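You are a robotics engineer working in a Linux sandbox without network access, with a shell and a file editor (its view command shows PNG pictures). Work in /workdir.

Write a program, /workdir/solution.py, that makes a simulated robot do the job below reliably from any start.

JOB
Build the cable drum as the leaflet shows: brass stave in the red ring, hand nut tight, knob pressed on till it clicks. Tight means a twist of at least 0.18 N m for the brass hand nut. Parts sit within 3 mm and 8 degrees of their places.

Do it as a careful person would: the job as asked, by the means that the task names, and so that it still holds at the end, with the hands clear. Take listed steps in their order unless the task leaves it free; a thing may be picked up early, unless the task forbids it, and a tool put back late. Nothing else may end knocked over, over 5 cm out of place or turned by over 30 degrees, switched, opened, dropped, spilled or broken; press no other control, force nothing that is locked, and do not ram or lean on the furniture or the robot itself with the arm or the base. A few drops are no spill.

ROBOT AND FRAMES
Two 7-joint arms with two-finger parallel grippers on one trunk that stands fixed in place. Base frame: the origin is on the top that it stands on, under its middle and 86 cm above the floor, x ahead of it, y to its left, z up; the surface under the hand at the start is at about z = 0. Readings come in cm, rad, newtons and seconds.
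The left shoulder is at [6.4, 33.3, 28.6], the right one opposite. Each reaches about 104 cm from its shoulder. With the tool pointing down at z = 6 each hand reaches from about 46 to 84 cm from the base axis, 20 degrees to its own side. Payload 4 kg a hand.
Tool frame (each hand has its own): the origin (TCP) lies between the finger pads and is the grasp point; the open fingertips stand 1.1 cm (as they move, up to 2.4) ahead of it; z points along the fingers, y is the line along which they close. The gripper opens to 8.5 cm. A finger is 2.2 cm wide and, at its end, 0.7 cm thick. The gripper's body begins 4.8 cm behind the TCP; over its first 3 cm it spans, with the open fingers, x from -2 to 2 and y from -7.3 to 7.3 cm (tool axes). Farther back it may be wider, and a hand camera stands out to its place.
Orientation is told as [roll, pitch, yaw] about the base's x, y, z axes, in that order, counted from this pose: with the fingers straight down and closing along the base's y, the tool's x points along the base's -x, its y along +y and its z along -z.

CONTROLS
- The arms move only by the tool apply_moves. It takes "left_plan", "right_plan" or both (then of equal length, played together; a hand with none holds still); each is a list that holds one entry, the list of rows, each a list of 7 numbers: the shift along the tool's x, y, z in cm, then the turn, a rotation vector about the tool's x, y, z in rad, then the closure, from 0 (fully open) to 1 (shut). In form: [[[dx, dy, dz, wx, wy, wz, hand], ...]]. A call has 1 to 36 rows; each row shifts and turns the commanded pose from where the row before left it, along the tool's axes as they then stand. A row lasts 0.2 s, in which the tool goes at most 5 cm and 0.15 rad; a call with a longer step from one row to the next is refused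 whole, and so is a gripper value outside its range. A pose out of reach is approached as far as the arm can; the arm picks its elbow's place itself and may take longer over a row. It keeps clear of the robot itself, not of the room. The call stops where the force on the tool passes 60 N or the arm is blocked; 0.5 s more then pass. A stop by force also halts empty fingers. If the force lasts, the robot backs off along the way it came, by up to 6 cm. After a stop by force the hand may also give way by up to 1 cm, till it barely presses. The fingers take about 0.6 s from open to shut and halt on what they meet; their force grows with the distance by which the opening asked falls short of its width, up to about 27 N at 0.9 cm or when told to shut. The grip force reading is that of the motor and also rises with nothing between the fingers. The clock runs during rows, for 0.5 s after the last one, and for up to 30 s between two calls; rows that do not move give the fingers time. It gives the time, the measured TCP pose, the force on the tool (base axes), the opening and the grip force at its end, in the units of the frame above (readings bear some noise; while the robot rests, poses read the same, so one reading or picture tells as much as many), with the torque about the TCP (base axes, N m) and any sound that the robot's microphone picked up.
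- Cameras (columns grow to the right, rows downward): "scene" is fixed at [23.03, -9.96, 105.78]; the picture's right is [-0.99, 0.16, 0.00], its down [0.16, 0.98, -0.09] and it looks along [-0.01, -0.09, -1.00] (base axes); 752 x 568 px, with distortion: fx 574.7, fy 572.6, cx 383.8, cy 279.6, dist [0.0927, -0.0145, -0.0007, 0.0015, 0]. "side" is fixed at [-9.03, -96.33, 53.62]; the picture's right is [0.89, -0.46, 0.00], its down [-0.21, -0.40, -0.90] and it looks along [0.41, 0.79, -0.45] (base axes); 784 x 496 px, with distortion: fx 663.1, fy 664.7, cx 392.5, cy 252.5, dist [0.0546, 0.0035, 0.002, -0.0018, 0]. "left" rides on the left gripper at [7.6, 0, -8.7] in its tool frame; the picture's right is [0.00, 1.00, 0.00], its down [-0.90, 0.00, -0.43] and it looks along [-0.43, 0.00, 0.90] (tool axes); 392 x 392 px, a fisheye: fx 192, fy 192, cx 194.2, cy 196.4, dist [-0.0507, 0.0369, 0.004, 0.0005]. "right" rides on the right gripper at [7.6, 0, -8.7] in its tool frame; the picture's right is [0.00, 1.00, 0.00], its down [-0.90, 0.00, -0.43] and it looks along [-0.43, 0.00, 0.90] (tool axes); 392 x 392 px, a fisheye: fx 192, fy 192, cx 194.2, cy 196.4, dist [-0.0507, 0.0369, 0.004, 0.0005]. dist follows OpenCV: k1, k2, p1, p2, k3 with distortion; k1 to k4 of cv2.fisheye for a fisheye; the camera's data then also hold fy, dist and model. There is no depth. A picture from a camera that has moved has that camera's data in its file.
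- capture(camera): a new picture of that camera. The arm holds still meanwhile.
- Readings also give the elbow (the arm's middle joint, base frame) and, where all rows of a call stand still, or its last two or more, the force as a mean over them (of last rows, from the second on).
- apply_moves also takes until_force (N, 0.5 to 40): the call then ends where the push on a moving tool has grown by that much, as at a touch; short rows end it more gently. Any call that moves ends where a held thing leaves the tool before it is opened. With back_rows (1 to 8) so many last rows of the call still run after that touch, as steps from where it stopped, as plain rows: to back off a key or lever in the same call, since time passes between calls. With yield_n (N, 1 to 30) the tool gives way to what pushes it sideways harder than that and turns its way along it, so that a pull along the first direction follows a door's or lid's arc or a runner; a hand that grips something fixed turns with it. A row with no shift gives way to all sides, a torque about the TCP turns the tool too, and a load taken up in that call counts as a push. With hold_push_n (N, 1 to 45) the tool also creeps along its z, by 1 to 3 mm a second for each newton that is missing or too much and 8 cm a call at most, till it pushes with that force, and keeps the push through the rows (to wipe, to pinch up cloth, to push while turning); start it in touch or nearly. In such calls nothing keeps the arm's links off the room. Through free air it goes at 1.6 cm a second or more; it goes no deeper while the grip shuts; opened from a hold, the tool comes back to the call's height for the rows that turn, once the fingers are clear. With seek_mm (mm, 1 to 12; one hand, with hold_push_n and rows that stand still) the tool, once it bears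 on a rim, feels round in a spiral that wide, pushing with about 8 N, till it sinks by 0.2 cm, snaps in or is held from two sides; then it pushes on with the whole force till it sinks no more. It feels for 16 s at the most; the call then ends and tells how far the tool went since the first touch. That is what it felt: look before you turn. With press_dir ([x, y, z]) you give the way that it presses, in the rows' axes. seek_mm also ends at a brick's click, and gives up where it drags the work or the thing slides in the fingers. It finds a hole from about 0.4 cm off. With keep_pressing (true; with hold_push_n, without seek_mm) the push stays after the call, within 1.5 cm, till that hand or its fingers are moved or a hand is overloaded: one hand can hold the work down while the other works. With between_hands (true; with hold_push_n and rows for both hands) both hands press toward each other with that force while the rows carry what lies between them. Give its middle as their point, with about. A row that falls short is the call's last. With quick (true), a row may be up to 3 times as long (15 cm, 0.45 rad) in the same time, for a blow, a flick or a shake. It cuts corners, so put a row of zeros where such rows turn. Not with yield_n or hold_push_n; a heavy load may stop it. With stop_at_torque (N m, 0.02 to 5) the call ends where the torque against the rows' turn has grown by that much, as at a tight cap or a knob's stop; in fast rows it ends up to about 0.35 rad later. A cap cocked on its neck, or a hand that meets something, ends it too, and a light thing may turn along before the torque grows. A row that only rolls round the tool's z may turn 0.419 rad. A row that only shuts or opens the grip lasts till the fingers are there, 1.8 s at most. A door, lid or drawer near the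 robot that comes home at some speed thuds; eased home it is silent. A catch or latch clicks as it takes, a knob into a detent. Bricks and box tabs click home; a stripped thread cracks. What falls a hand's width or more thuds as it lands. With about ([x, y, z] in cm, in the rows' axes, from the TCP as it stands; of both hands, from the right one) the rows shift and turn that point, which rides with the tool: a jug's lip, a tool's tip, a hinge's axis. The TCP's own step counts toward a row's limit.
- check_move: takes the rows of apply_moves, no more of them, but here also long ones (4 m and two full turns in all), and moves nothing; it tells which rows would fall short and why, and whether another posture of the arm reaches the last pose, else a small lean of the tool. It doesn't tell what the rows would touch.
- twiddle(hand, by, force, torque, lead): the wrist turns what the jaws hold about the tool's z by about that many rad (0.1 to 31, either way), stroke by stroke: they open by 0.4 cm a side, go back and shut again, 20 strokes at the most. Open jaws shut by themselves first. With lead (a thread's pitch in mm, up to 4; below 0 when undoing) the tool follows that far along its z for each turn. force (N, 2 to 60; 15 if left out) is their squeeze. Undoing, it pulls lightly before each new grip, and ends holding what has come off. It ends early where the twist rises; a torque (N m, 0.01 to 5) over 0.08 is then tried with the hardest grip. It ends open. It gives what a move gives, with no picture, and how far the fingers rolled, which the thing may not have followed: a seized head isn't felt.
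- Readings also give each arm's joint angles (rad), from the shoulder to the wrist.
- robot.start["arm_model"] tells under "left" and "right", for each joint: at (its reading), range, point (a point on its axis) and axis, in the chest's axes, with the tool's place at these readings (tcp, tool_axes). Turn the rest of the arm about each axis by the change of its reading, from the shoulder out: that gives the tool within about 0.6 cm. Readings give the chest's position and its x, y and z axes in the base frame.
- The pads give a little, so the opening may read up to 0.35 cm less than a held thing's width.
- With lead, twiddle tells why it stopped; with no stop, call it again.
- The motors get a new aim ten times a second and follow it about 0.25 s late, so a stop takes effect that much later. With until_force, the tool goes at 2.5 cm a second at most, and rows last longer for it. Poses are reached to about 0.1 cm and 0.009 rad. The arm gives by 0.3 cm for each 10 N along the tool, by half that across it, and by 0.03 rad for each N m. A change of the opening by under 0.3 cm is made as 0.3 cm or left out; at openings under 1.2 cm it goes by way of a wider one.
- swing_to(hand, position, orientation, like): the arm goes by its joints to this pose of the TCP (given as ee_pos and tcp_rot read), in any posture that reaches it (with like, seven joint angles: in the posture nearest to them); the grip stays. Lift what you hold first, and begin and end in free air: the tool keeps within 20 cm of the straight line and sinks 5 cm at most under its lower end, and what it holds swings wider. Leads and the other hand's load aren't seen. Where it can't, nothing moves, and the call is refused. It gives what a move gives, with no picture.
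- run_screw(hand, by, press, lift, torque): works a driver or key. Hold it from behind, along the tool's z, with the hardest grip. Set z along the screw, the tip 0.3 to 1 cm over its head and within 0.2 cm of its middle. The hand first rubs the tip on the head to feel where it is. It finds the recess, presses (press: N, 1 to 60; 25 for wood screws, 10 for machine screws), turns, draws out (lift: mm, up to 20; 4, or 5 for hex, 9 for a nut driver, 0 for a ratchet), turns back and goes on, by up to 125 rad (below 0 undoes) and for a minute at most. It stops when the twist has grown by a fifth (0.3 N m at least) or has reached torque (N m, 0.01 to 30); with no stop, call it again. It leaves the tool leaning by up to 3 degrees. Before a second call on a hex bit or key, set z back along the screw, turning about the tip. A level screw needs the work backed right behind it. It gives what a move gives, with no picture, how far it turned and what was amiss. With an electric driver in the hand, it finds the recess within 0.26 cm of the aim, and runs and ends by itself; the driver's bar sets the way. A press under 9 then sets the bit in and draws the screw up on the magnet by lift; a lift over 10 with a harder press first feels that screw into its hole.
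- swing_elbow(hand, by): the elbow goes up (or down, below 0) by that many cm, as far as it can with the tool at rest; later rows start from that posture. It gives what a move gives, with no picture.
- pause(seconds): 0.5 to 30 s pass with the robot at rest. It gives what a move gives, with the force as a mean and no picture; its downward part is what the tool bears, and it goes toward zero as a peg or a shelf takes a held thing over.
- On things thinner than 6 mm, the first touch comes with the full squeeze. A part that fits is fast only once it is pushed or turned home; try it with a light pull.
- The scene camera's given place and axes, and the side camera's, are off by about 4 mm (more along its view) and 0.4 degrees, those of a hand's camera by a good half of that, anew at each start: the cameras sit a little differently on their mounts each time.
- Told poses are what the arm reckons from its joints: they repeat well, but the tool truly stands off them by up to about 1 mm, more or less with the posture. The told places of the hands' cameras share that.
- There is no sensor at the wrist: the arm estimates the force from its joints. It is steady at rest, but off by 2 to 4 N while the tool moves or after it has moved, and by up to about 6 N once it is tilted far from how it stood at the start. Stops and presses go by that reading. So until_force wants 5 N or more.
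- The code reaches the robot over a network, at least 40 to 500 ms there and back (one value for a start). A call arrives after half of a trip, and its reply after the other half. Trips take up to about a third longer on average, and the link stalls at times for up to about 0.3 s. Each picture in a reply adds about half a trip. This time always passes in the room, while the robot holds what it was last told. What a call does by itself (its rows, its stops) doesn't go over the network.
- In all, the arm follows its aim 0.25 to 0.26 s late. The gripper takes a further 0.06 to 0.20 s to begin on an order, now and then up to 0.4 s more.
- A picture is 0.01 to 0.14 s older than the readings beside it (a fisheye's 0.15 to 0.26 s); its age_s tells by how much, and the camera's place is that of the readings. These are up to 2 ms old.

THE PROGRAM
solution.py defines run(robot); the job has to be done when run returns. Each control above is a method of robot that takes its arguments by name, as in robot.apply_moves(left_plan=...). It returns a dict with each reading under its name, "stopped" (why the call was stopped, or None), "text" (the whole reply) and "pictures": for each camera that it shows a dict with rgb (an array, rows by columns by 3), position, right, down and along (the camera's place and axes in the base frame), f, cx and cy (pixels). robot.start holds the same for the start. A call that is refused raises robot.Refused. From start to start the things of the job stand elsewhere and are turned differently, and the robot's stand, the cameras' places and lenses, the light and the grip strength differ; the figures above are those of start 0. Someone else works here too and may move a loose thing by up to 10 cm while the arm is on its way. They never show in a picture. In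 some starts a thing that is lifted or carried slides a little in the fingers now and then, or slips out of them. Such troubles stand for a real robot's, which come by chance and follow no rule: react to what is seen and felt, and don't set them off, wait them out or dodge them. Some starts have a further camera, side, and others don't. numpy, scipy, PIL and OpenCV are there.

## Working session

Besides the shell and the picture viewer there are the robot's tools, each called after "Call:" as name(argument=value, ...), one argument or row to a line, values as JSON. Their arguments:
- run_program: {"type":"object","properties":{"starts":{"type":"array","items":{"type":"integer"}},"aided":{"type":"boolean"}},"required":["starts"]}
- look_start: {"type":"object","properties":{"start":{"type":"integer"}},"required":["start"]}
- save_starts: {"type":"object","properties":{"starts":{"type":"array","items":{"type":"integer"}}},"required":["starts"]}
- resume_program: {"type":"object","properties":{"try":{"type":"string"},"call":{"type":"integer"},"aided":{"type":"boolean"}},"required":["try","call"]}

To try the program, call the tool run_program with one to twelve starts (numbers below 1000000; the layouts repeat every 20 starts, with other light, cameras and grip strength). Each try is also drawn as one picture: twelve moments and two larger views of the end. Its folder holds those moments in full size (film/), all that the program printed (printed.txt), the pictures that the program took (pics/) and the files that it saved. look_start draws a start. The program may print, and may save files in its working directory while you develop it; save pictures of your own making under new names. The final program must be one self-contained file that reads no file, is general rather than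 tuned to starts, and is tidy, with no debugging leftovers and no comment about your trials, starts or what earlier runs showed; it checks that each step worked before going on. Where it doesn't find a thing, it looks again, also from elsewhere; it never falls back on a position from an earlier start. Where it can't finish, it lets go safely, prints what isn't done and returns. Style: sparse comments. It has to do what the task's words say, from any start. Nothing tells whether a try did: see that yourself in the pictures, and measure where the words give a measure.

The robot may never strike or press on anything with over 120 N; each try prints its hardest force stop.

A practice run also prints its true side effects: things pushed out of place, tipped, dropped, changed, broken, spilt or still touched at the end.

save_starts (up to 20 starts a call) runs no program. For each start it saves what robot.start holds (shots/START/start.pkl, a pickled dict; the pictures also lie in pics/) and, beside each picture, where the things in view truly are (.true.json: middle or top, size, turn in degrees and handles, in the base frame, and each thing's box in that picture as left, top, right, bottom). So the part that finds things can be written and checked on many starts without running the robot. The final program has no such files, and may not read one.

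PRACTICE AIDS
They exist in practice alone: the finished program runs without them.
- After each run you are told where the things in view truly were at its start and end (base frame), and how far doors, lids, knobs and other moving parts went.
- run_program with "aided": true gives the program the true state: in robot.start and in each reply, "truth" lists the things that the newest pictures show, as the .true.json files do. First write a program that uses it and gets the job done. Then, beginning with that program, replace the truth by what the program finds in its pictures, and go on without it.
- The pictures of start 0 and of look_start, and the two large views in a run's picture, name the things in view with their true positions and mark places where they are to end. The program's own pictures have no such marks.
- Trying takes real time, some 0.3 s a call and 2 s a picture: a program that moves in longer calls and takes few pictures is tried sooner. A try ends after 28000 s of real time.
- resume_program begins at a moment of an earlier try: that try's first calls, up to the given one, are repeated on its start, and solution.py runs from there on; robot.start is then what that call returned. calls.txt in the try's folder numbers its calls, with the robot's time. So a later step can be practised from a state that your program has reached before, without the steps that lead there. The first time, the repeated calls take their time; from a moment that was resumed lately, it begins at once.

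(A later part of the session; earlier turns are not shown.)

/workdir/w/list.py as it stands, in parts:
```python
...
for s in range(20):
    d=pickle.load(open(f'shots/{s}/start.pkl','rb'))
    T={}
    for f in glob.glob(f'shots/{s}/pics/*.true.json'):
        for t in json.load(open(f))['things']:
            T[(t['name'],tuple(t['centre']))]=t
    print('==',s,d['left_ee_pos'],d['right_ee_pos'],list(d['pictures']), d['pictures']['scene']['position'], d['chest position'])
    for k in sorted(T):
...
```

```bash
cd /workdir; cat > w/list2.py <<'E'
import json,glob,pickle
R={}
for s in range(20):
    d=pickle.load(open(f'shots/{s}/start.pkl','rb'))
    T={}
    for f in glob.glob(f'shots/{s}/pics/*.true.json'):
        for t in json.load(open(f))['things']:
            T[(t['name'],tuple(t['centre']))]=t
    print('==',s,d['left_ee_pos'],d['right_ee_pos'],list(d['pictures'])[3:], d['pictures']['scene']['position'],d['pictures']['scene']['rgb'].shape,d['pictures']['scene']['f'],d['pictures']['left']['rgb'].shape,d['pictures']['left']['f'])
    for k in sorted(T):
        R.setdefault(k[0],[]).append((s,T[k]))
for n in R:
    if n=='silver stave': continue
    print(n)
    print('  '+' | '.join(f"{s}:{t['centre']} y{t['yaw']:.0f} t{t['tilt']}".replace(', ',',') for s,t in R[n]))
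E
python3 w/list2.py
```

```text
== 0 [37.27, -5.01, 26.63] [42.13, -55.82, 32.93] ['side'] [ 23.03  -9.96 105.78] (568, 752, 3) 574.7 (392, 392, 3) 192.0
== 1 [35.65, 51.57, 34.43] [37.29, 5.2, 33.92] ['side'] [ 11.01  -0.29 104.11] (568, 752, 3) 478.1 (392, 392, 3) 192.0
== 2 [41.83, 62.51, 27.52] [36.96, 7.0, 22.59] ['side'] [ -3.76  24.64 101.13] (568, 752, 3) 592.7 (392, 392, 3) 192.0
== 3 [42.43, 64.19, 27.97] [37.5, 2.82, 28.06] ['side'] [  8.85  27.11 109.43] (568, 752, 3) 548.3 (392, 392, 3) 192.0
== 4 [47.01, 53.7, 35.32] [37.1, 6.1, 28.31] ['side'] [ -7.06  19.27 101.86] (568, 752, 3) 594.7 (392, 392, 3) 192.0
== 5 [51.27, 53.35, 25.42] [37.4, 3.45, 32.81] ['side'] [  5.46  42.88 138.58] (568, 752, 3) 757.9 (392, 392, 3) 192.0
== 6 [43.06, 46.26, 24.87] [37.56, 1.9, 27.15] ['side'] [ 26.58  19.28 105.82] (568, 752, 3) 504.2 (392, 392, 3) 192.0
== 7 [45.21, -8.02, 34.83] [50.89, -53.58, 26.01] ['side'] [ 19.67  -2.63 106.69] (568, 752, 3) 595.7 (392, 392, 3) 192.0
== 8 [42.36, 46.23, 35.07] [37.54, 2.31, 27.83] ['side'] [ 10.22   9.85 104.43] (568, 752, 3) 609.6 (392, 392, 3) 192.0
== 9 [44.44, 61.65, 27.82] [37.54, 2.25, 33.28] ['side'] [  5.73  21.75 106.92] (568, 752, 3) 590.0 (392, 392, 3) 192.0
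== 10 [38.02, 57.88, 32.45] [37.57, 2.69, 25.55] ['side'] [  3.26  21.06 101.75] (568, 752, 3) 566.7 (392, 392, 3) 192.0
== 11 [37.18, -5.59, 28.04] [39.26, -47.76, 35.13] ['side'] [  3.94  -9.08 103.77] (568, 752, 3) 567.0 (392, 392, 3) 192.0
== 12 [41.44, 59.75, 30.74] [37.51, 2.85, 25.47] ['side'] [  6.12  23.75 104.75] (568, 752, 3) 445.1 (392, 392, 3) 192.0
== 13 [45.81, 48.14, 31.73] [37.45, 3.47, 31.93] ['side'] [ 22.48   1.66 105.75] (568, 752, 3) 639.3 (392, 392, 3) 192.0
== 14 [43.41, 61.49, 26.41] [37.04, 6.8, 22.6] ['side'] [-5.0000e-02  3.1000e+00  1.3661e+02] (568, 752, 3) 732.3 (392, 392, 3) 192.0
== 15 [46.67, 50.39, 24.97] [37.62, 0.68, 29.43] ['side'] [ 39.78  32.96 106.6 ] (568, 752, 3) 621.8 (392, 392, 3) 192.0
== 16 [42.99, 57.63, 32.03] [37.61, 1.61, 25.15] ['side'] [ 32.96  20.24 107.38] (568, 752, 3) 656.0 (392, 392, 3) 192.0
== 17 [41.19, 46.7, 28.19] [37.13, 6.02, 28.83] ['side'] [ -2.56  14.7  100.47] (568, 752, 3) 639.5 (392, 392, 3) 192.0
== 18 [39.5, 55.87, 29.81] [37.38, 4.04, 32.05] ['side'] [ 44.65  32.5  105.35] (568, 752, 3) 689.1 (392, 392, 3) 192.0
== 19 [38.73, 56.66, 34.24] [37.53, 3.18, 26.66] ['side'] [  5.35  19.34 105.68] (568, 752, 3) 555.5 (392, 392, 3) 192.0
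black crank knob
  0:[40.2,-29.1,2.8] y59 t0 | 1:[28.3,7.8,2.8] y-3 t0 | 2:[37.3,7.6,2.8] y-25 t0 | 3:[43.6,7.7,1.5] y-100 t104 | 4:[40.1,16.0,1.5] y-83 t104 | 5:[35.9,-1.2,1.5] y-162 t104 | 6:[31.5,13.0,2.8] y-141 t0 | 7:[26.5,-25.7,1.5] y10 t104 | 8:[30.2,6.7,2.8] y-81 t0 | 9:[36.5,7.2,2.8] y-32 t0 | 10:[41.2,6.1,1.8] y-83 t0 | 11:[37.5,-28.0,2.8] y-79 t0 | 12:[27.9,17.9,2.8] y-10 t0 | 13:[33.2,19.5,1.8] y134 t151 | 14:[26.6,18.7,2.8] y-121 t0 | 15:[31.2,10.6,2.8] y43 t0 | 16:[40.2,14.9,1.4] y-60 t88 | 17:[27.6,6.3,2.8] y45 t0 | 18:[22.5,22.3,2.8] y-61 t0 | 19:[40.0,16.4,1.5] y5 t104
blue collar
  0:[22.5,-36.1,1.7] y70 t0 | 1:[14.2,-2.2,1.2] y-86 t27 | 2:[12.5,8.9,1.7] y-160 t0 | 3:[9.1,0.2,0.7] y172 t0 | 4:[32.3,1.3,1.7] y85 t0 | 5:[10.7,4.0,0.7] y-73 t0 | 6:[24.7,-4.7,1.7] y86 t0 | 7:[34.7,-48.1,1.2] y-119 t24 | 8:[13.3,12.2,1.7] y104 t0 | 9:[33.3,-3.4,1.3] y39 t33 | 10:[10.5,11.4,1.7] y-32 t0 | 11:[29.9,-49.8,0.7] y50 t0 | 12:[21.8,-2.6,1.3] y0 t32 | 13:[12.3,3.1,0.7] y-43 t0 | 14:[29.1,5.4,1.7] y138 t0 | 15:[9.8,10.2,1.3] y-43 t90 | 16:[34.2,1.5,1.7] y134 t0 | 17:[14.9,13.9,1.7] y54 t0 | 18:[12.3,8.8,1.7] y-180 t0 | 19:[9.2,11.2,1.3] y-170 t31
brass hand nut
  0:[35.6,-40.5,1.8] y90 t0 | 1:[7.2,6.2,1.8] y-7 t0 | 2:[12.9,-0.2,0.8] y-78 t0 | 3:[21.6,-7.6,1.8] y176 t0 | 4:[11.7,1.0,0.8] y-174 t0 | 5:[26.8,9.0,1.8] y35 t0 | 6:[24.1,3.1,1.8] y42 t0 | 7:[26.4,-50.3,0.8] y-137 t0 | 8:[16.2,2.7,1.0] y20 t15 | 9:[29.0,5.5,1.8] y-132 t0 | 10:[11.7,4.4,0.8] y-31 t0 | 11:[19.0,-46.7,1.0] y-57 t15 | 12:[28.7,4.7,1.8] y18 t0 | 13:[28.3,-4.5,1.8] y-163 t0 | 14:[25.4,-5.3,1.2] y-176 t39 | 15:[13.5,3.0,0.8] y156 t0 | 16:[24.7,-6.6,0.8] y75 t0 | 17:[18.0,-4.3,1.8] y-8 t0 | 18:[15.7,-0.6,0.8] y-63 t0 | 19:[18.4,-2.1,0.8] y23 t0
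brass stave
  0:[28.6,4.5,4.5] y-90 t0 | 1:[47.2,38.1,4.5] y-131 t0 | 2:[51.3,40.1,4.5] y-128 t0 | 3:[49.1,35.2,4.5] y-133 t0 | 4:[49.8,42.4,4.5] y-126 t0 | 5:[49.0,41.5,4.5] y-130 t0 | 6:[52.8,39.9,4.5] y-138 t0 | 7:[30.7,3.7,4.5] y-92 t0 | 8:[54.1,39.6,4.5] y-130 t0 | 9:[49.8,41.7,4.5] y-133 t0 | 10:[49.3,38.2,4.5] y-136 t0 | 11:[28.6,4.5,4.5] y-90 t0 | 12:[51.5,39.6,4.5] y-137 t0 | 13:[50.2,39.6,4.5] y-135 t0 | 14:[51.0,42.0,4.5] y-132 t0 | 15:[52.5,40.2,4.5] y-132 t0 | 16:[50.7,42.0,4.5] y-138 t0 | 17:[48.7,36.2,4.5] y-133 t0 | 18:[53.4,39.3,4.5] y-135 t0 | 19:[49.0,42.4,4.5] y-138 t0
drum sprocket
  0:[29.1,-33.5,1.7] y-90 t0 | 1:[20.5,9.7,1.7] y-130 t0 | 2:[30.1,14.3,1.7] y138 t0 | 3:[22.9,8.4,1.7] y-65 t0 | 4:[24.4,13.1,1.7] y-133 t0 | 5:[26.7,19.7,1.7] y137 t0 | 6:[24.9,12.6,1.7] y-138 t0 | 7:[22.6,-37.9,1.7] y170 t0 | 8:[26.3,13.9,1.7] y-126 t0 | 9:[25.2,12.3,1.7] y-135 t0 | 10:[25.2,12.3,1.7] y-135 t0 | 11:[29.1,-33.5,1.7] y-90 t0 | 12:[25.2,12.3,1.7] y-135 t0 | 13:[25.2,12.3,1.7] y-135 t0 | 14:[26.3,11.5,1.7] y-133 t0 | 15:[25.3,13.3,1.7] y-137 t0 | 16:[25.2,12.3,1.7] y-135 t0 | 17:[21.6,8.8,1.7] y-135 t0 | 18:[25.2,12.3,1.7] y-135 t0 | 19:[30.3,14.3,1.7] y-139 t0
flanged drum shaft
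  0:[32.2,-15.1,7.4] y31 t0 | 1:[31.8,26.1,7.4] y-145 t0 | 2:[32.6,28.6,7.4] y-130 t0 | 3:[36.9,19.3,7.4] y-127 t0 | 4:[35.4,28.1,7.4] y-126 t0 | 5:[41.2,22.4,7.4] y33 t0 | 6:[34.6,27.2,7.4] y142 t0 | 7:[30.5,-15.9,7.4] y-178 t0 | 8:[31.3,29.9,7.4] y76 t0 | 9:[34.0,28.0,7.4] y82 t0 | 10:[31.1,28.9,7.4] y56 t0 | 11:[31.9,-16.4,7.4] y-19 t0 | 12:[38.5,24.7,7.4] y-24 t0 | 13:[36.1,26.7,7.4] y146 t0 | 14:[36.7,25.0,7.4] y-55 t0 | 15:[33.1,28.8,7.4] y-40 t0 | 16:[38.0,25.4,7.4] y67 t0 | 17:[32.2,22.9,7.4] y-23 t0 | 18:[34.9,28.5,7.4] y2 t0 | 19:[37.6,25.3,7.4] y23 t0
long sleeve
  0:[22.6,-30.7,3.5] y-90 t0 | 1:[28.4,16.4,1.3] y-40 t90 | 2:[23.0,26.8,1.3] y-11 t90 | 3:[17.2,23.6,1.3] y5 t90 | 4:[21.6,19.6,3.5] y-133 t0 | 5:[22.2,23.1,3.5] y-96 t0 | 6:[19.6,20.8,3.5] y133 t0 | 7:[23.4,-26.5,1.3] y-170 t90 | 8:[23.7,20.7,3.5] y-31 t0 | 9:[22.6,18.9,3.5] y-135 t0 | 10:[19.4,26.1,1.3] y43 t90 | 11:[15.3,-25.6,1.3] y-114 t90 | 12:[44.5,7.3,1.3] y-62 t90 | 13:[27.0,23.9,1.3] y136 t90 | 14:[21.8,21.0,3.5] y40 t0 | 15:[24.1,21.5,3.5] y94 t0 | 16:[28.7,17.1,3.5] y-17 t0 | 17:[35.7,9.4,1.3] y135 t90 | 18:[26.1,23.7,1.3] y141 t90 | 19:[27.6,23.7,1.3] y135 t90
orange crank arm
  0:[37.1,-49.9,1.5] y47 t0 | 1:[24.9,-6.5,2.5] y-93 t0 | 2:[23.2,-3.0,2.5] y66 t0 | 3:[16.4,-2.4,2.5] y-121 t0 | 4:[15.5,17.2,2.5] y132 t0 | 5:[27.9,-1.9,2.8] y-156 t7 | 6:[32.1,1.6,3.3] y45 t0 | 7:[40.5,-42.5,2.9] y-48 t7 | 8:[33.0,1.8,3.3] y-135 t0 | 9:[18.2,-1.5,1.5] y-64 t0 | 10:[21.0,-3.1,1.5] y-44 t0 | 11:[42.9,-39.0,3.3] y-171 t0 | 12:[16.0,2.7,1.9] y136 t29 | 13:[33.0,1.8,3.3] y-135 t0 | 14:[34.5,1.3,3.3] y-133 t0 | 15:[32.8,2.5,3.3] y-137 t0 | 16:[19.3,-3.6,2.0] y-129 t8 | 17:[29.5,-1.8,3.3] y-135 t0 | 18:[27.4,3.2,2.5] y178 t0 | 19:[22.1,9.2,2.5] y-169 t0
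red ball bearing
  0:[26.1,-47.4,0.5] y111 t0 | 1:[12.8,-9.3,0.5] y167 t0 | 2:[17.9,15.3,1.5] y-137 t0 | 3:[10.6,11.7,1.3] y-86 t28 | 4:[21.1,-0.9,1.3] y70 t30 | 5:[18.1,-7.9,0.5] y166 t0 | 6:[7.1,6.5,0.5] y-17 t0 | 7:[19.5,-46.4,1.5] y-53 t0 | 8:[23.5,-2.3,1.5] y-98 t0 | 9:[18.5,14.8,1.5] y-135 t0 | 10:[16.4,13.3,1.5] y-122 t0 | 11:[38.0,-43.6,1.5] y-39 t0 | 12:[10.3,9.7,1.4] y0 t35 | 13:[12.7,11.8,1.5] y-49 t0 | 14:[9.1,2.4,0.5] y13 t0 | 15:[21.7,-1.3,1.3] y30 t28 | 16:[15.7,17.6,1.3] y90 t31 | 17:[10.1,-2.1,0.5] y21 t0 | 18:[18.5,14.8,1.5] y-135 t0 | 19:[12.3,1.5,0.5] y-52 t0
thick washer
  0:[29.1,-42.0,2.0] y-90 t0 | 1:[15.1,3.1,2.0] y-130 t0 | 2:[18.4,6.8,2.0] y-137 t0 | 3:[15.4,1.2,2.0] y-132 t0 | 4:[18.6,6.9,2.0] y-133 t0 | 5:[18.2,8.3,2.0] y-132 t0 | 6:[18.6,6.9,2.0] y-138 t0 | 7:[27.8,-44.5,2.0] y-79 t0 | 8:[19.2,6.3,2.0] y-135 t0 | 9:[19.2,6.3,2.0] y-135 t0 | 10:[19.2,6.3,2.0] y-135 t0 | 11:[29.1,-42.0,2.0] y-90 t0 | 12:[19.2,6.3,2.0] y-135 t0 | 13:[19.2,6.3,2.0] y-135 t0 | 14:[20.5,5.3,2.0] y-133 t0 | 15:[19.1,7.5,2.0] y-137 t0 | 16:[19.2,6.3,2.0] y-135 t0 | 17:[15.6,2.8,2.0] y-135 t0 | 18:[19.2,6.3,2.0] y-135 t0 | 19:[19.2,6.3,2.0] y-135 t0
top flange
  0:[38.1,4.5,2.1] y-90 t0 | 1:[53.4,22.3,2.1] y38 t0 | 2:[58.3,24.8,2.1] y144 t0 | 3:[62.7,31.9,2.1] y44 t0 | 4:[57.5,36.8,2.1] y-126 t0 | 5:[56.3,35.3,2.1] y-130 t0 | 6:[56.4,24.0,2.1] y130 t0 | 7:[40.2,3.4,2.1] y-92 t0 | 8:[57.6,27.3,2.1] y147 t0 | 9:[57.7,24.5,1.9] y-42 t8 | 10:[57.7,24.5,2.1] y-68 t0 | 11:[38.1,4.4,2.1] y-90 t0 | 12:[58.0,32.7,2.1] y-137 t0 | 13:[58.9,24.8,2.1] y-54 t10 | 14:[60.9,28.9,2.1] y132 t0 | 15:[53.9,27.0,2.1] y-130 t0 | 16:[61.3,28.1,1.9] y35 t9 | 17:[60.0,23.3,2.0] y-129 t9 | 18:[60.1,32.6,2.1] y-135 t0 | 19:[55.3,35.3,2.1] y-138 t0
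```

```bash
cd /workdir; python3 -c "
from PIL import Image
im=Image.open('shots/0/pics/000_side.png').crop((480,100,784,440)).resize((1216,1360),Image.LANCZOS); im.save('w/leaf0.png')
"
```

```text
(no output)
```

View /workdir/w/leaf0.png

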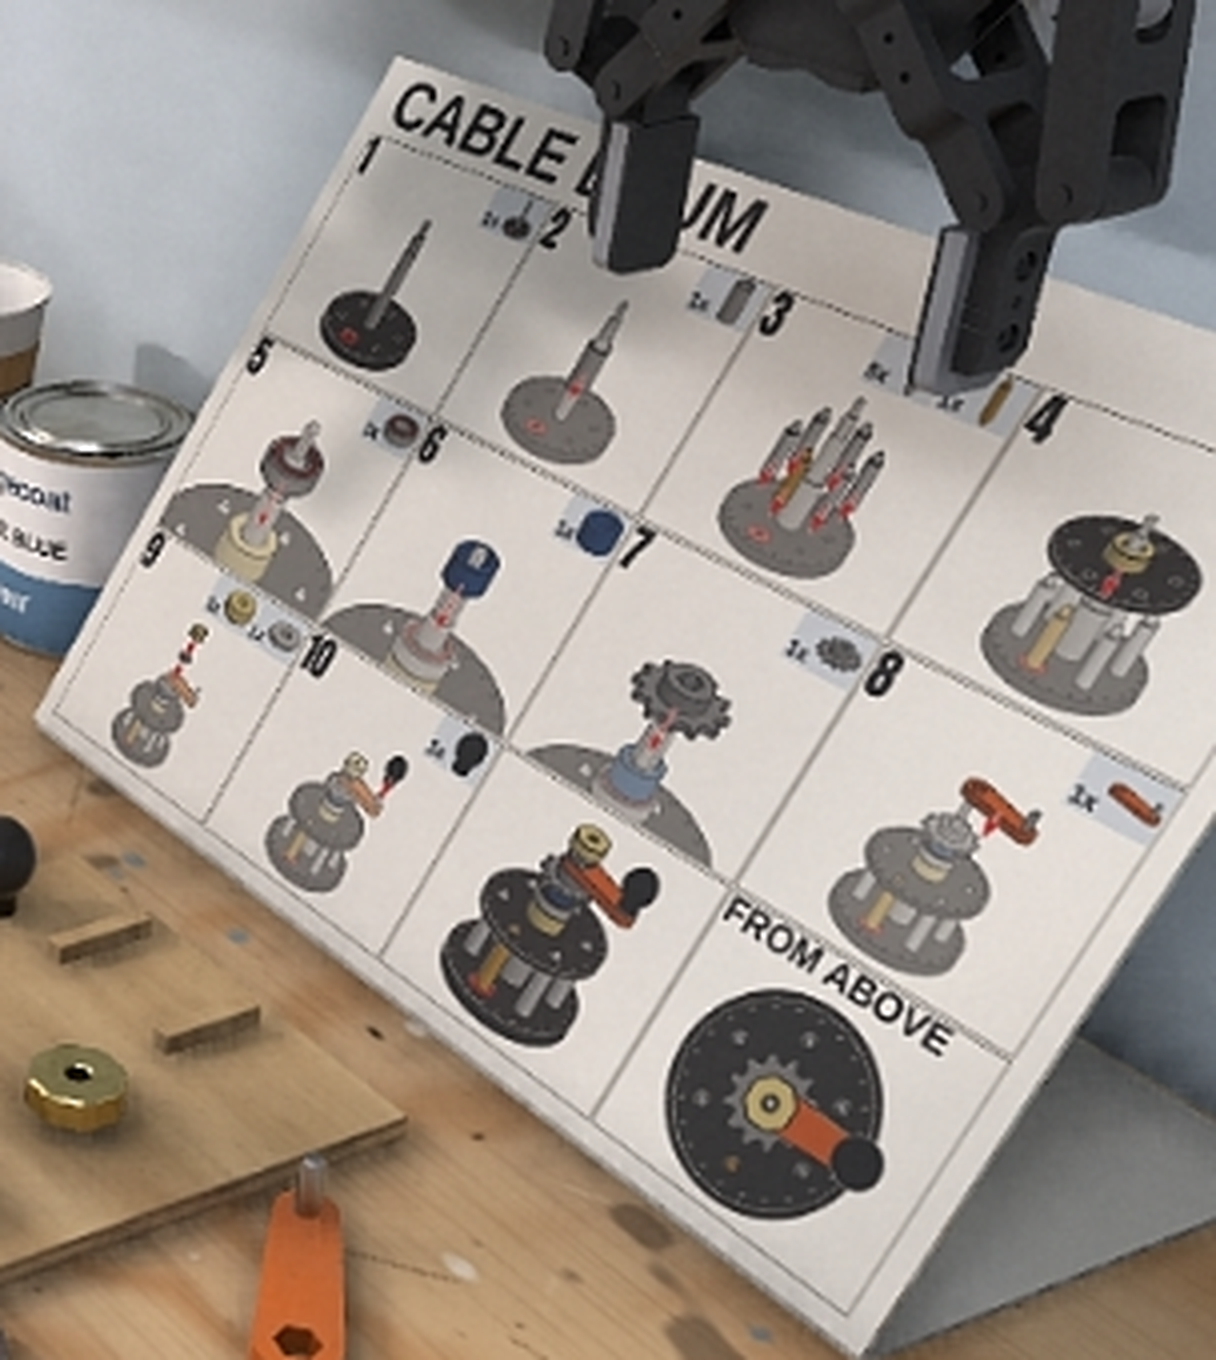

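```bash
cd /workdir; python3 -c "
from PIL import Image
for k in range(5):
    M=Image.new('RGB',(784*2,496*2))
    for i in range(4):
        s=k*4+i
        im=Image.open(f'shots/{s}/pics/000_side.png'); M.paste(im,((i%2)*784,(i//2)*496))
    M.save(f'w/side{k}.png')
    M=Image.new('RGB',(752*2,568*2))
    for i in range(4):
        s=k*4+i
        im=Image.open(f'shots/{s}/pics/000_scene.png'); M.paste(im,((i%2)*752,(i//2)*568))
    M.save(f'w/scene{k}.png')
"
```

```text
(no output)
```

View /workdir/w/side0.png

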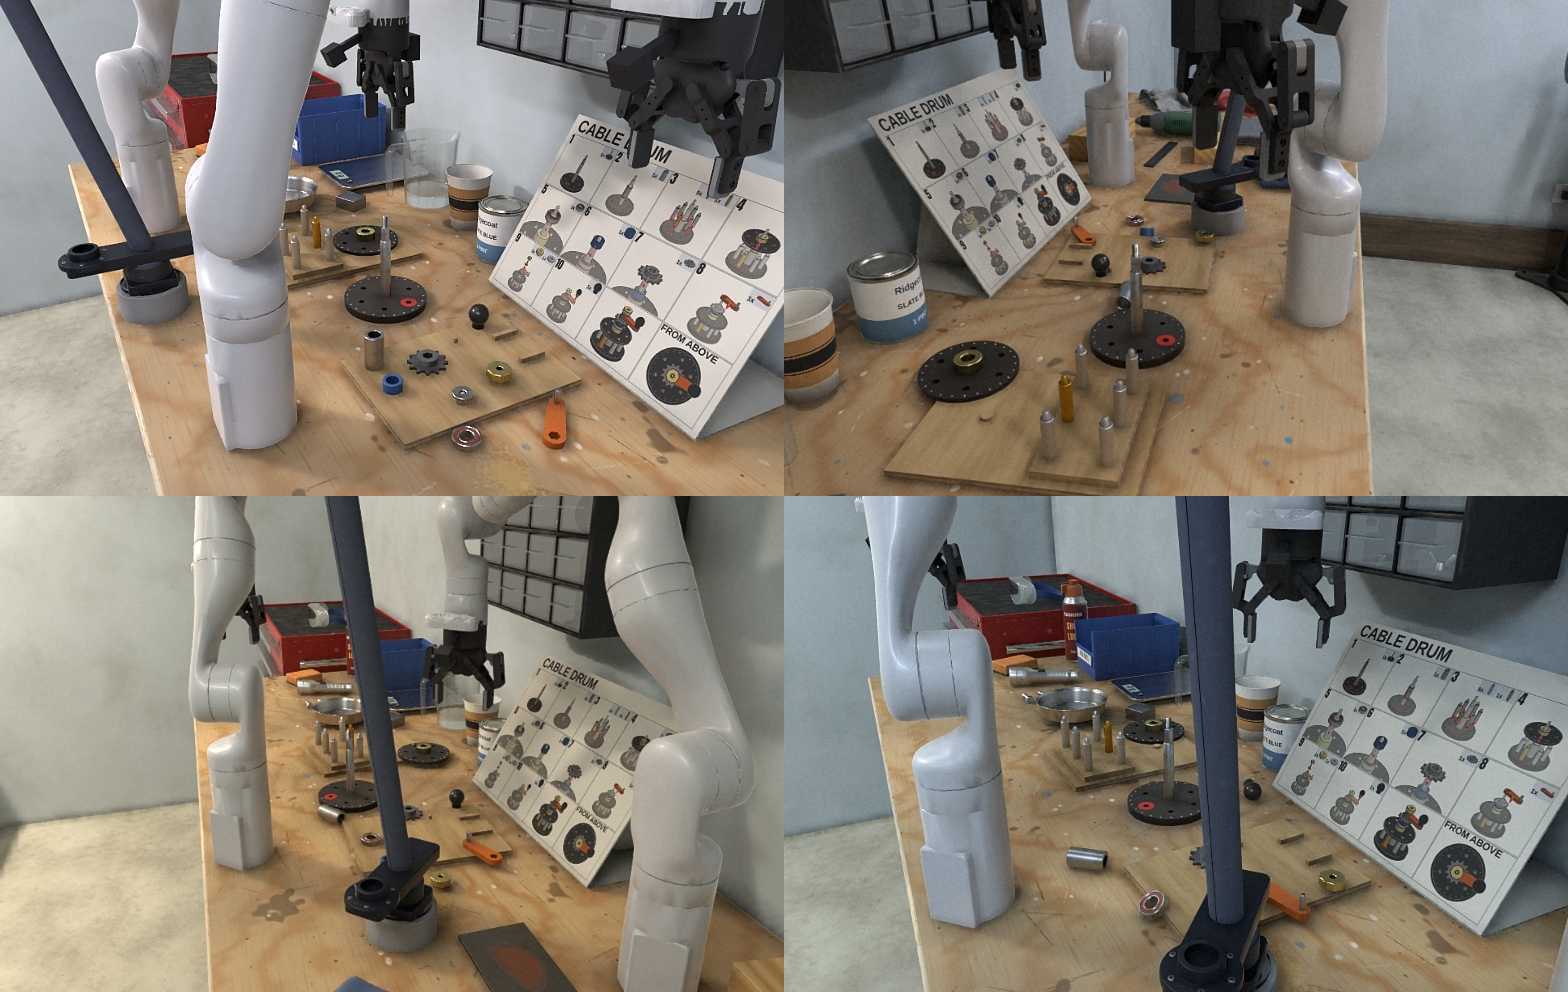

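View /workdir/w/side3.png

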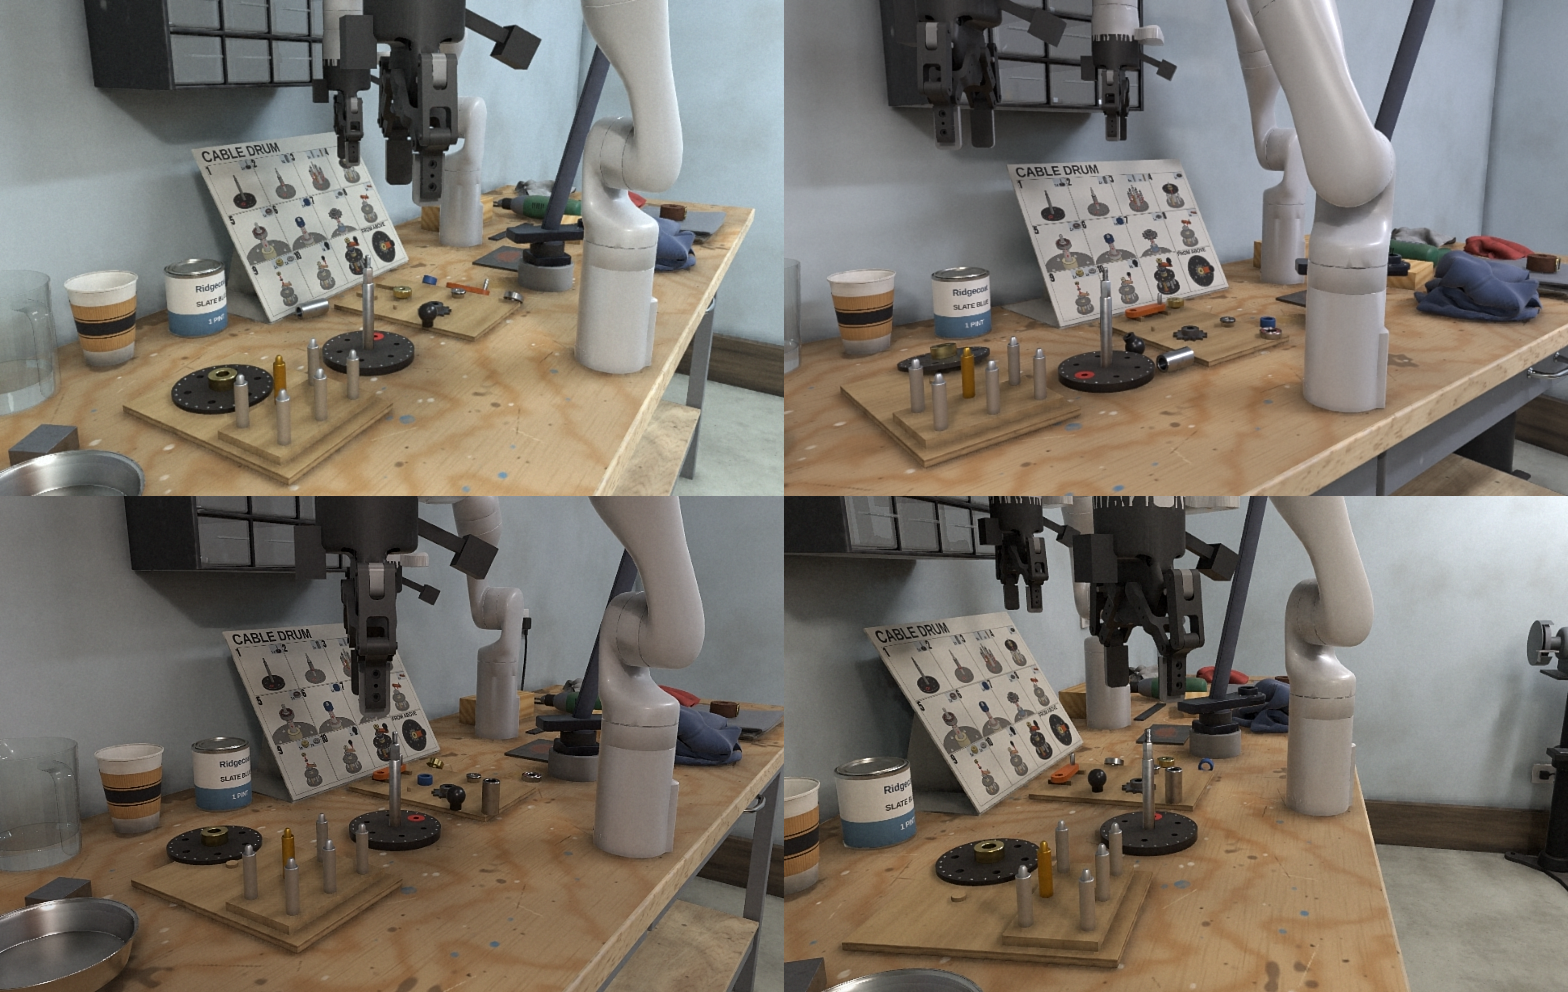

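View /workdir/w/scene3.png

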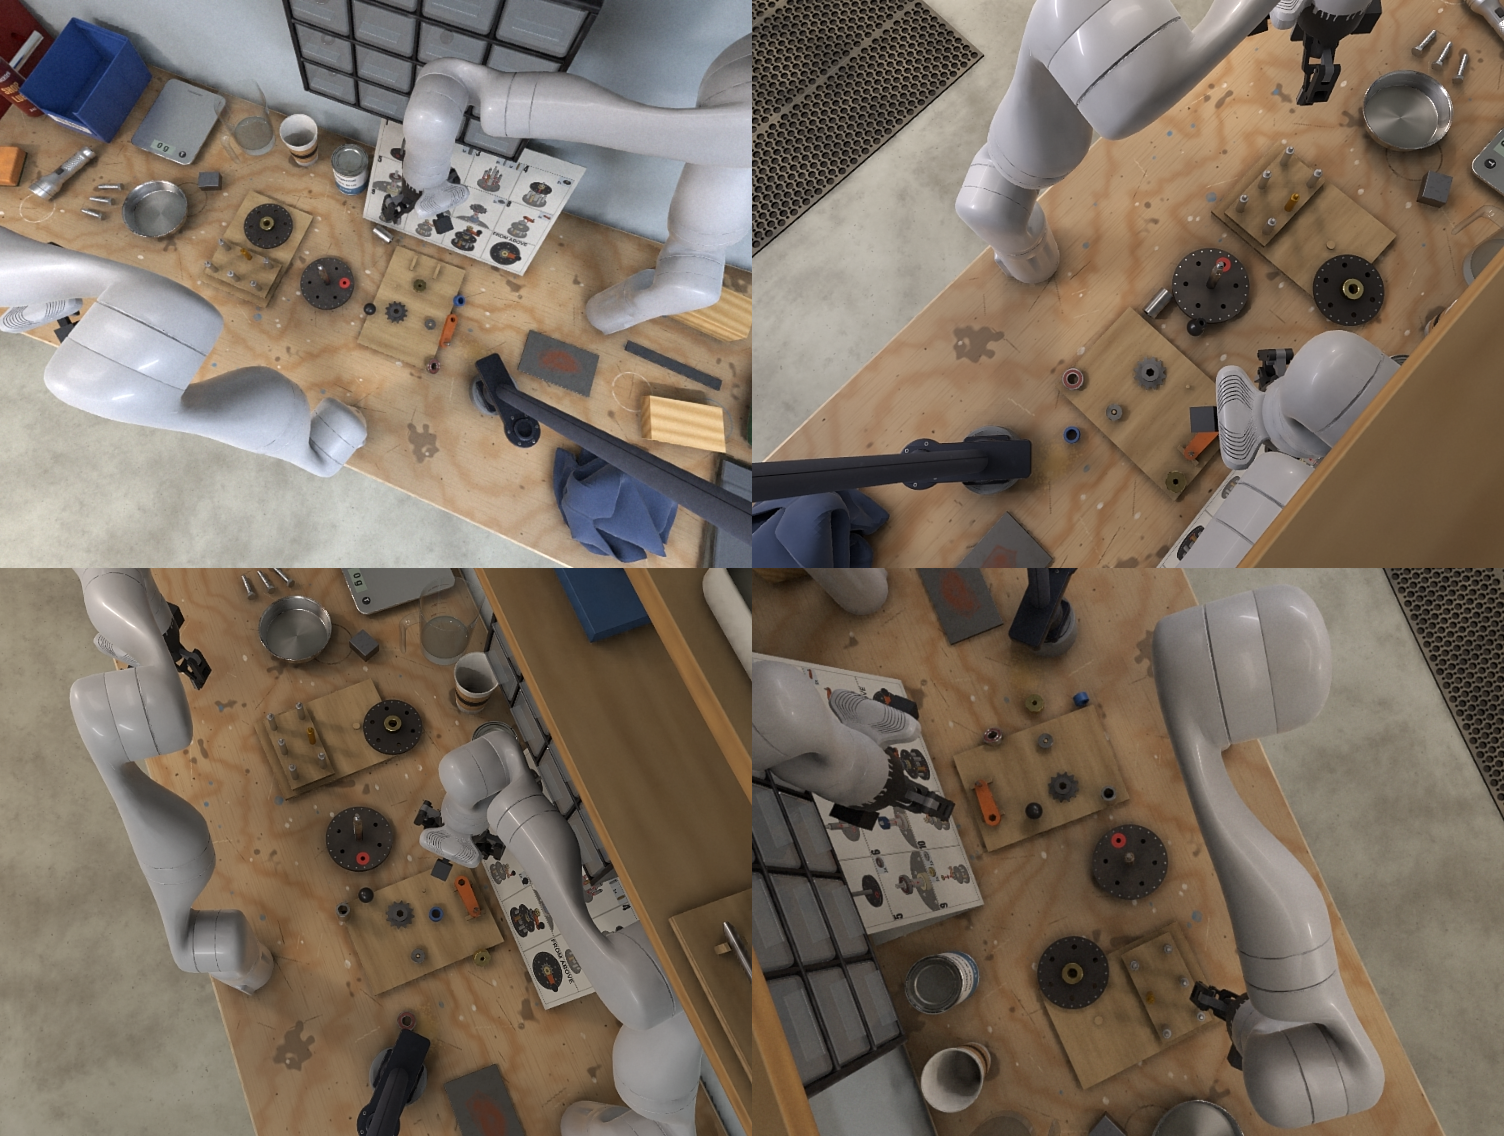

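```bash
cd /workdir; pip list 2>/dev/null | head -50; which gcc g++ cc clang; free -g; cat > solution.py <<'E'
import numpy as np, time, pickle
from scipy.spatial.transform import Rotation as Rot
R0=np.diag([-1.,1,-1])
def pose(r,h):
    return np.array(r[h+'_ee_pos']), Rot.from_euler('xyz',r[h+'_tcp_rot']).as_matrix()@R0
def rows(p0,Ra,p1,Rb,g,step=4.5,astep=0.14):
    w=Rot.from_matrix(Ra.T@Rb).as_rotvec()
    n=int(max(1,np.ceil(np.linalg.norm(p1-p0)/step),np.ceil(np.linalg.norm(w)/astep)))
    out=[]
    for i in range(n):
        R=Ra@Rot.from_rotvec(w*i/n).as_matrix()
        out.append([*map(float,R.T@(p1-p0)/n),*map(float,w/n),g])
    return out
def run(robot):
    print([a for a in dir(robot) if not a.startswith('_')])
    r=robot.start
    print(r.keys())
    print(r['truth'])
    log=[]
    def go(h,p,rpy,g=0):
        nonlocal r
        p0,Ra=pose(r,h)
        Rb=Rot.from_euler('xyz',rpy).as_matrix()@R0
        pl=rows(p0,Ra,np.array(p,float),Rb,g)
        c=robot.check_move(**{h+'_plan':[pl]})
        print('CHECK',{k:v for k,v in c.items() if k!='pictures'})
        t=time.time()
        r=robot.apply_moves(**{h+'_plan':[pl]})
        print(len(pl),time.time()-t,list(r['pictures']),r['text'])
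        log.append(r)
    go('left',[35,-15,26],[0,0,0])
    print(r.keys())
    t=time.time(); c=robot.capture(camera='left'); print(time.time()-t,c.keys(),c['text'])
    go('left',[37,-15,19],[0,0,0])
    go('left',[37,-15,19],[0,0,-0.6])
    go('left',[34,4,20],[0,0,0])
    go('left',[34,4,11],[0,0,0])
    go('left',[34,4,11],[0,0,0],1)
    go('left',[34,10,28],[0,0,0],0)
    go('right',[42,-40,12],[0,0,0])
    go('right',[38,-45,8],[0,0,0])
    go('right',[34,-33,9],[0,0,0])
    go('right',[42,-40,16],[0,-0.5,0])
    pickle.dump(log,open('log.pkl','wb'))
E
```

```text
               total        used        free      shared  buff/cache   available
Mem:               3           0           3           0           0           3
Swap:              0           0           0which: no gcc in (/usr/local/sbin:/usr/local/bin:/usr/sbin:/usr/bin:/sbin:/bin)
which: no g++ in (/usr/local/sbin:/usr/local/bin:/usr/sbin:/usr/bin:/sbin:/bin)
which: no cc in (/usr/local/sbin:/usr/local/bin:/usr/sbin:/usr/bin:/sbin:/bin)
which: no clang in (/usr/local/sbin:/usr/local/bin:/usr/sbin:/usr/bin:/sbin:/bin)
```

Call:
run_program(
  starts=[0],
  aided=true,
)

```text
start 0: the program ran to its end; ended at 22 s after 23 calls; force stops 0; side effects: none; picture: runs/003_start0/film.png
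truly, at the start (base frame, cm): flanged drum shaft middle [32.2, -15.1, 7.4], turned 31.0 degrees; brass stave middle [28.6, 4.5, 4.5], turned -90.0 degrees; silver stave middle [28.6, -1.3, 4.5], turned -90.0 degrees; silver stave middle [22.6, 10.3, 4.5], turned -90.0 degrees; silver stave middle [22.6, 4.5, 4.5], turned -90.0 degrees; silver stave middle [22.6, -1.3, 4.5], turned -90.0 degrees; silver stave middle [28.6, 10.3, 4.5], turned -90.0 degrees; long sleeve middle [22.6, -30.7, 3.5], turned -90.0 degrees; top flange middle [38.1, 4.5, 2.1], turned -90.0 degrees; red ball bearing middle [26.1, -47.4, 0.5], turned 111.0 degrees; blue collar middle [22.5, -36.1, 1.7], turned 70.0 degrees; drum sprocket middle [29.1, -33.5, 1.7], turned -90.0 degrees; orange crank arm middle [37.1, -49.9, 1.5], turned 47.0 degrees; thick washer middle [29.1, -42.0, 2.0], turned -90.0 degrees; brass hand nut middle [35.6, -40.5, 1.8], turned 90.0 degrees; black crank knob middle [40.2, -29.1, 2.8], turned 59.0 degrees
truly, at the end (base frame, cm): flanged drum shaft middle [32.2, -15.1, 7.4], turned 31.0 degrees; brass stave middle [28.6, 4.5, 4.5], turned -90.0 degrees; silver stave middle [28.6, -1.3, 4.5], turned -90.0 degrees; silver stave middle [22.6, 10.3, 4.5], turned -90.0 degrees; silver stave middle [22.6, 4.5, 4.5], turned -90.0 degrees; silver stave middle [22.6, -1.3, 4.5], turned -90.0 degrees; silver stave middle [28.6, 10.3, 4.5], turned -90.0 degrees; long sleeve middle [22.6, -30.7, 3.5], turned -90.0 degrees; top flange middle [38.1, 4.5, 2.1], turned -90.0 degrees; red ball bearing middle [26.1, -47.4, 0.5], turned 111.0 degrees; blue collar middle [22.5, -36.1, 1.7], turned 70.0 degrees; drum sprocket middle [29.1, -33.5, 1.7], turned -90.0 degrees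; orange crank arm middle [37.1, -49.9, 1.5], turned 47.0 degrees; thick washer middle [29.1, -42.0, 2.0], turned -90.0 degrees; brass hand nut middle [35.6, -40.5, 1.8], turned 90.0 degrees; black crank knob middle [40.2, -29.1, 2.8], turned 59.0 degrees
name': 'silver stave', 'centre': [22.6, 10.3, 4.5], 'size': [1.4, 1.4, 6.8], 'yaw': -90.0, 'tilt': 0, 'foot_top_z': [1.1, 7.9]}, {'name': 'silver stave', 'centre': [22.6, 4.5, 4.5], 'size': [1.4, 1.4, 6.8], 'yaw': -90.0, 'tilt': 0, 'foot_top_z': [1.1, 7.9]}, {'name': 'silver stave', 'centre': [22.6, -1.3, 4.5], 'size': [1.4, 1.4, 6.8], 'yaw': -90.0, 'tilt': 0, 'foot_top_z': [1.1, 7.9]}, {'name': 'silver stave', 'centre': [28.6, 10.3, 4.5], 'size': [1.4, 1.4, 6.8], 'yaw': -90.0, 'tilt': 0, 'foot_top_z': [1.1, 7.9]}, {'name': 'long sleeve', 'centre': [22.6, -30.7, 3.5], 'size': [2.6, 2.6, 5.0], 'yaw': -90.0, 'tilt': 0, 'foot_top_z': [1.0, 6.0]}, {'name': 'top flange', 'centre': [38.1, 4.5, 2.1], 'size': [12.0, 12.0, 2.2], 'yaw': -90.0, 'tilt': 0, 'foot_top_z': [1.0, 3.2]}, {'name': 'red ball bearing', 'centre': [26.1, -47.4, 0.5], 'size': [3.5, 3.5, 1.0], 'yaw': 111.0, 'tilt': 0, 'foot_top_z': [0.0, 1.0]}, {'name': 'blue collar', 'centre': [22.5, -36.1, 1.7], 'size': [2.6, 2.6, 1.4], 'yaw': 70.0, 'tilt': 0, 'foot_top_z': [1.0, 2.4]}, {'name': 'drum sprocket', 'centre': [29.1, -33.5, 1.7], 'size': [4.8, 5.5, 1.3], 'yaw': -90.0, 'tilt': 0, 'foot_top_z': [1.0, 2.3]}, {'name': 'orange crank arm', 'centre': [37.1, -49.9, 1.5], 'size': [8.2, 2.8, 2.9], 'yaw': 47.0, 'tilt': 0, 'foot_top_z': [0.0, 2.9]}, {'name': 'thick washer', 'centre': [29.1, -42.0, 2.0], 'size': [2.6, 2.6, 0.4], 'yaw': -90.0, 'tilt': 0, 'foot_top_z': [1.8, 2.2]}, {'name': 'brass hand nut', 'centre': [35.6, -40.5, 1.8], 'size': [3.2, 3.2, 1.6], 'yaw': 90.0, 'tilt':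 0, 'foot_top_z': [1.0, 2.6]}, {'name': 'black crank knob', 'centre': [40.2, -29.1, 2.8], 'size': [3.0, 3.0, 3.6], 'yaw': 59.0, 'tilt': 0, 'foot_top_z': [1.0, 4.6]}]}
4 3.0703952312469482 [] time: 21.9
left_ee_pos: [34.09, 10.02, 27.94]
left_tcp_rot: [0.002, 0.0, 0.0]
left_wrist_force: [0.7, -1.6, 0.9]
left_torque: [0.3, -0.01, 0.01]
left_finger_gap: 8.52
left_grasp_force: 0.0
left_joint angles: [0.754, 0.164, 0.084, 1.772, -0.012, 1.208, 2.475]
left_elbow: [11.41, 28.7, 70.1]
right_ee_pos: [42.0, -40.09, 16.01]
right_tcp_rot: [0.004, -0.499, -0.002]
right_wrist_force: [-1.4, -0.4, -0.5]
right_torque: [-0.16, -0.16, -0.17]
right_finger_gap: 8.52
right_grasp_force: 0.0
right_joint angles: [-0.684, 0.173, -0.396, 2.445, -0.944, 0.101, -1.913]
right_elbow: [11.11, -37.9, 70.11]
right joints allow a turn about the tool's z of: [1.396, -6.283]
chest position: [0.0, 0.01, 28.58]
chest axes: [[1.0, 0.0, 0.0], [0.0, 1.0, 0.0], [0.0, 0.0, 1.0]]
```

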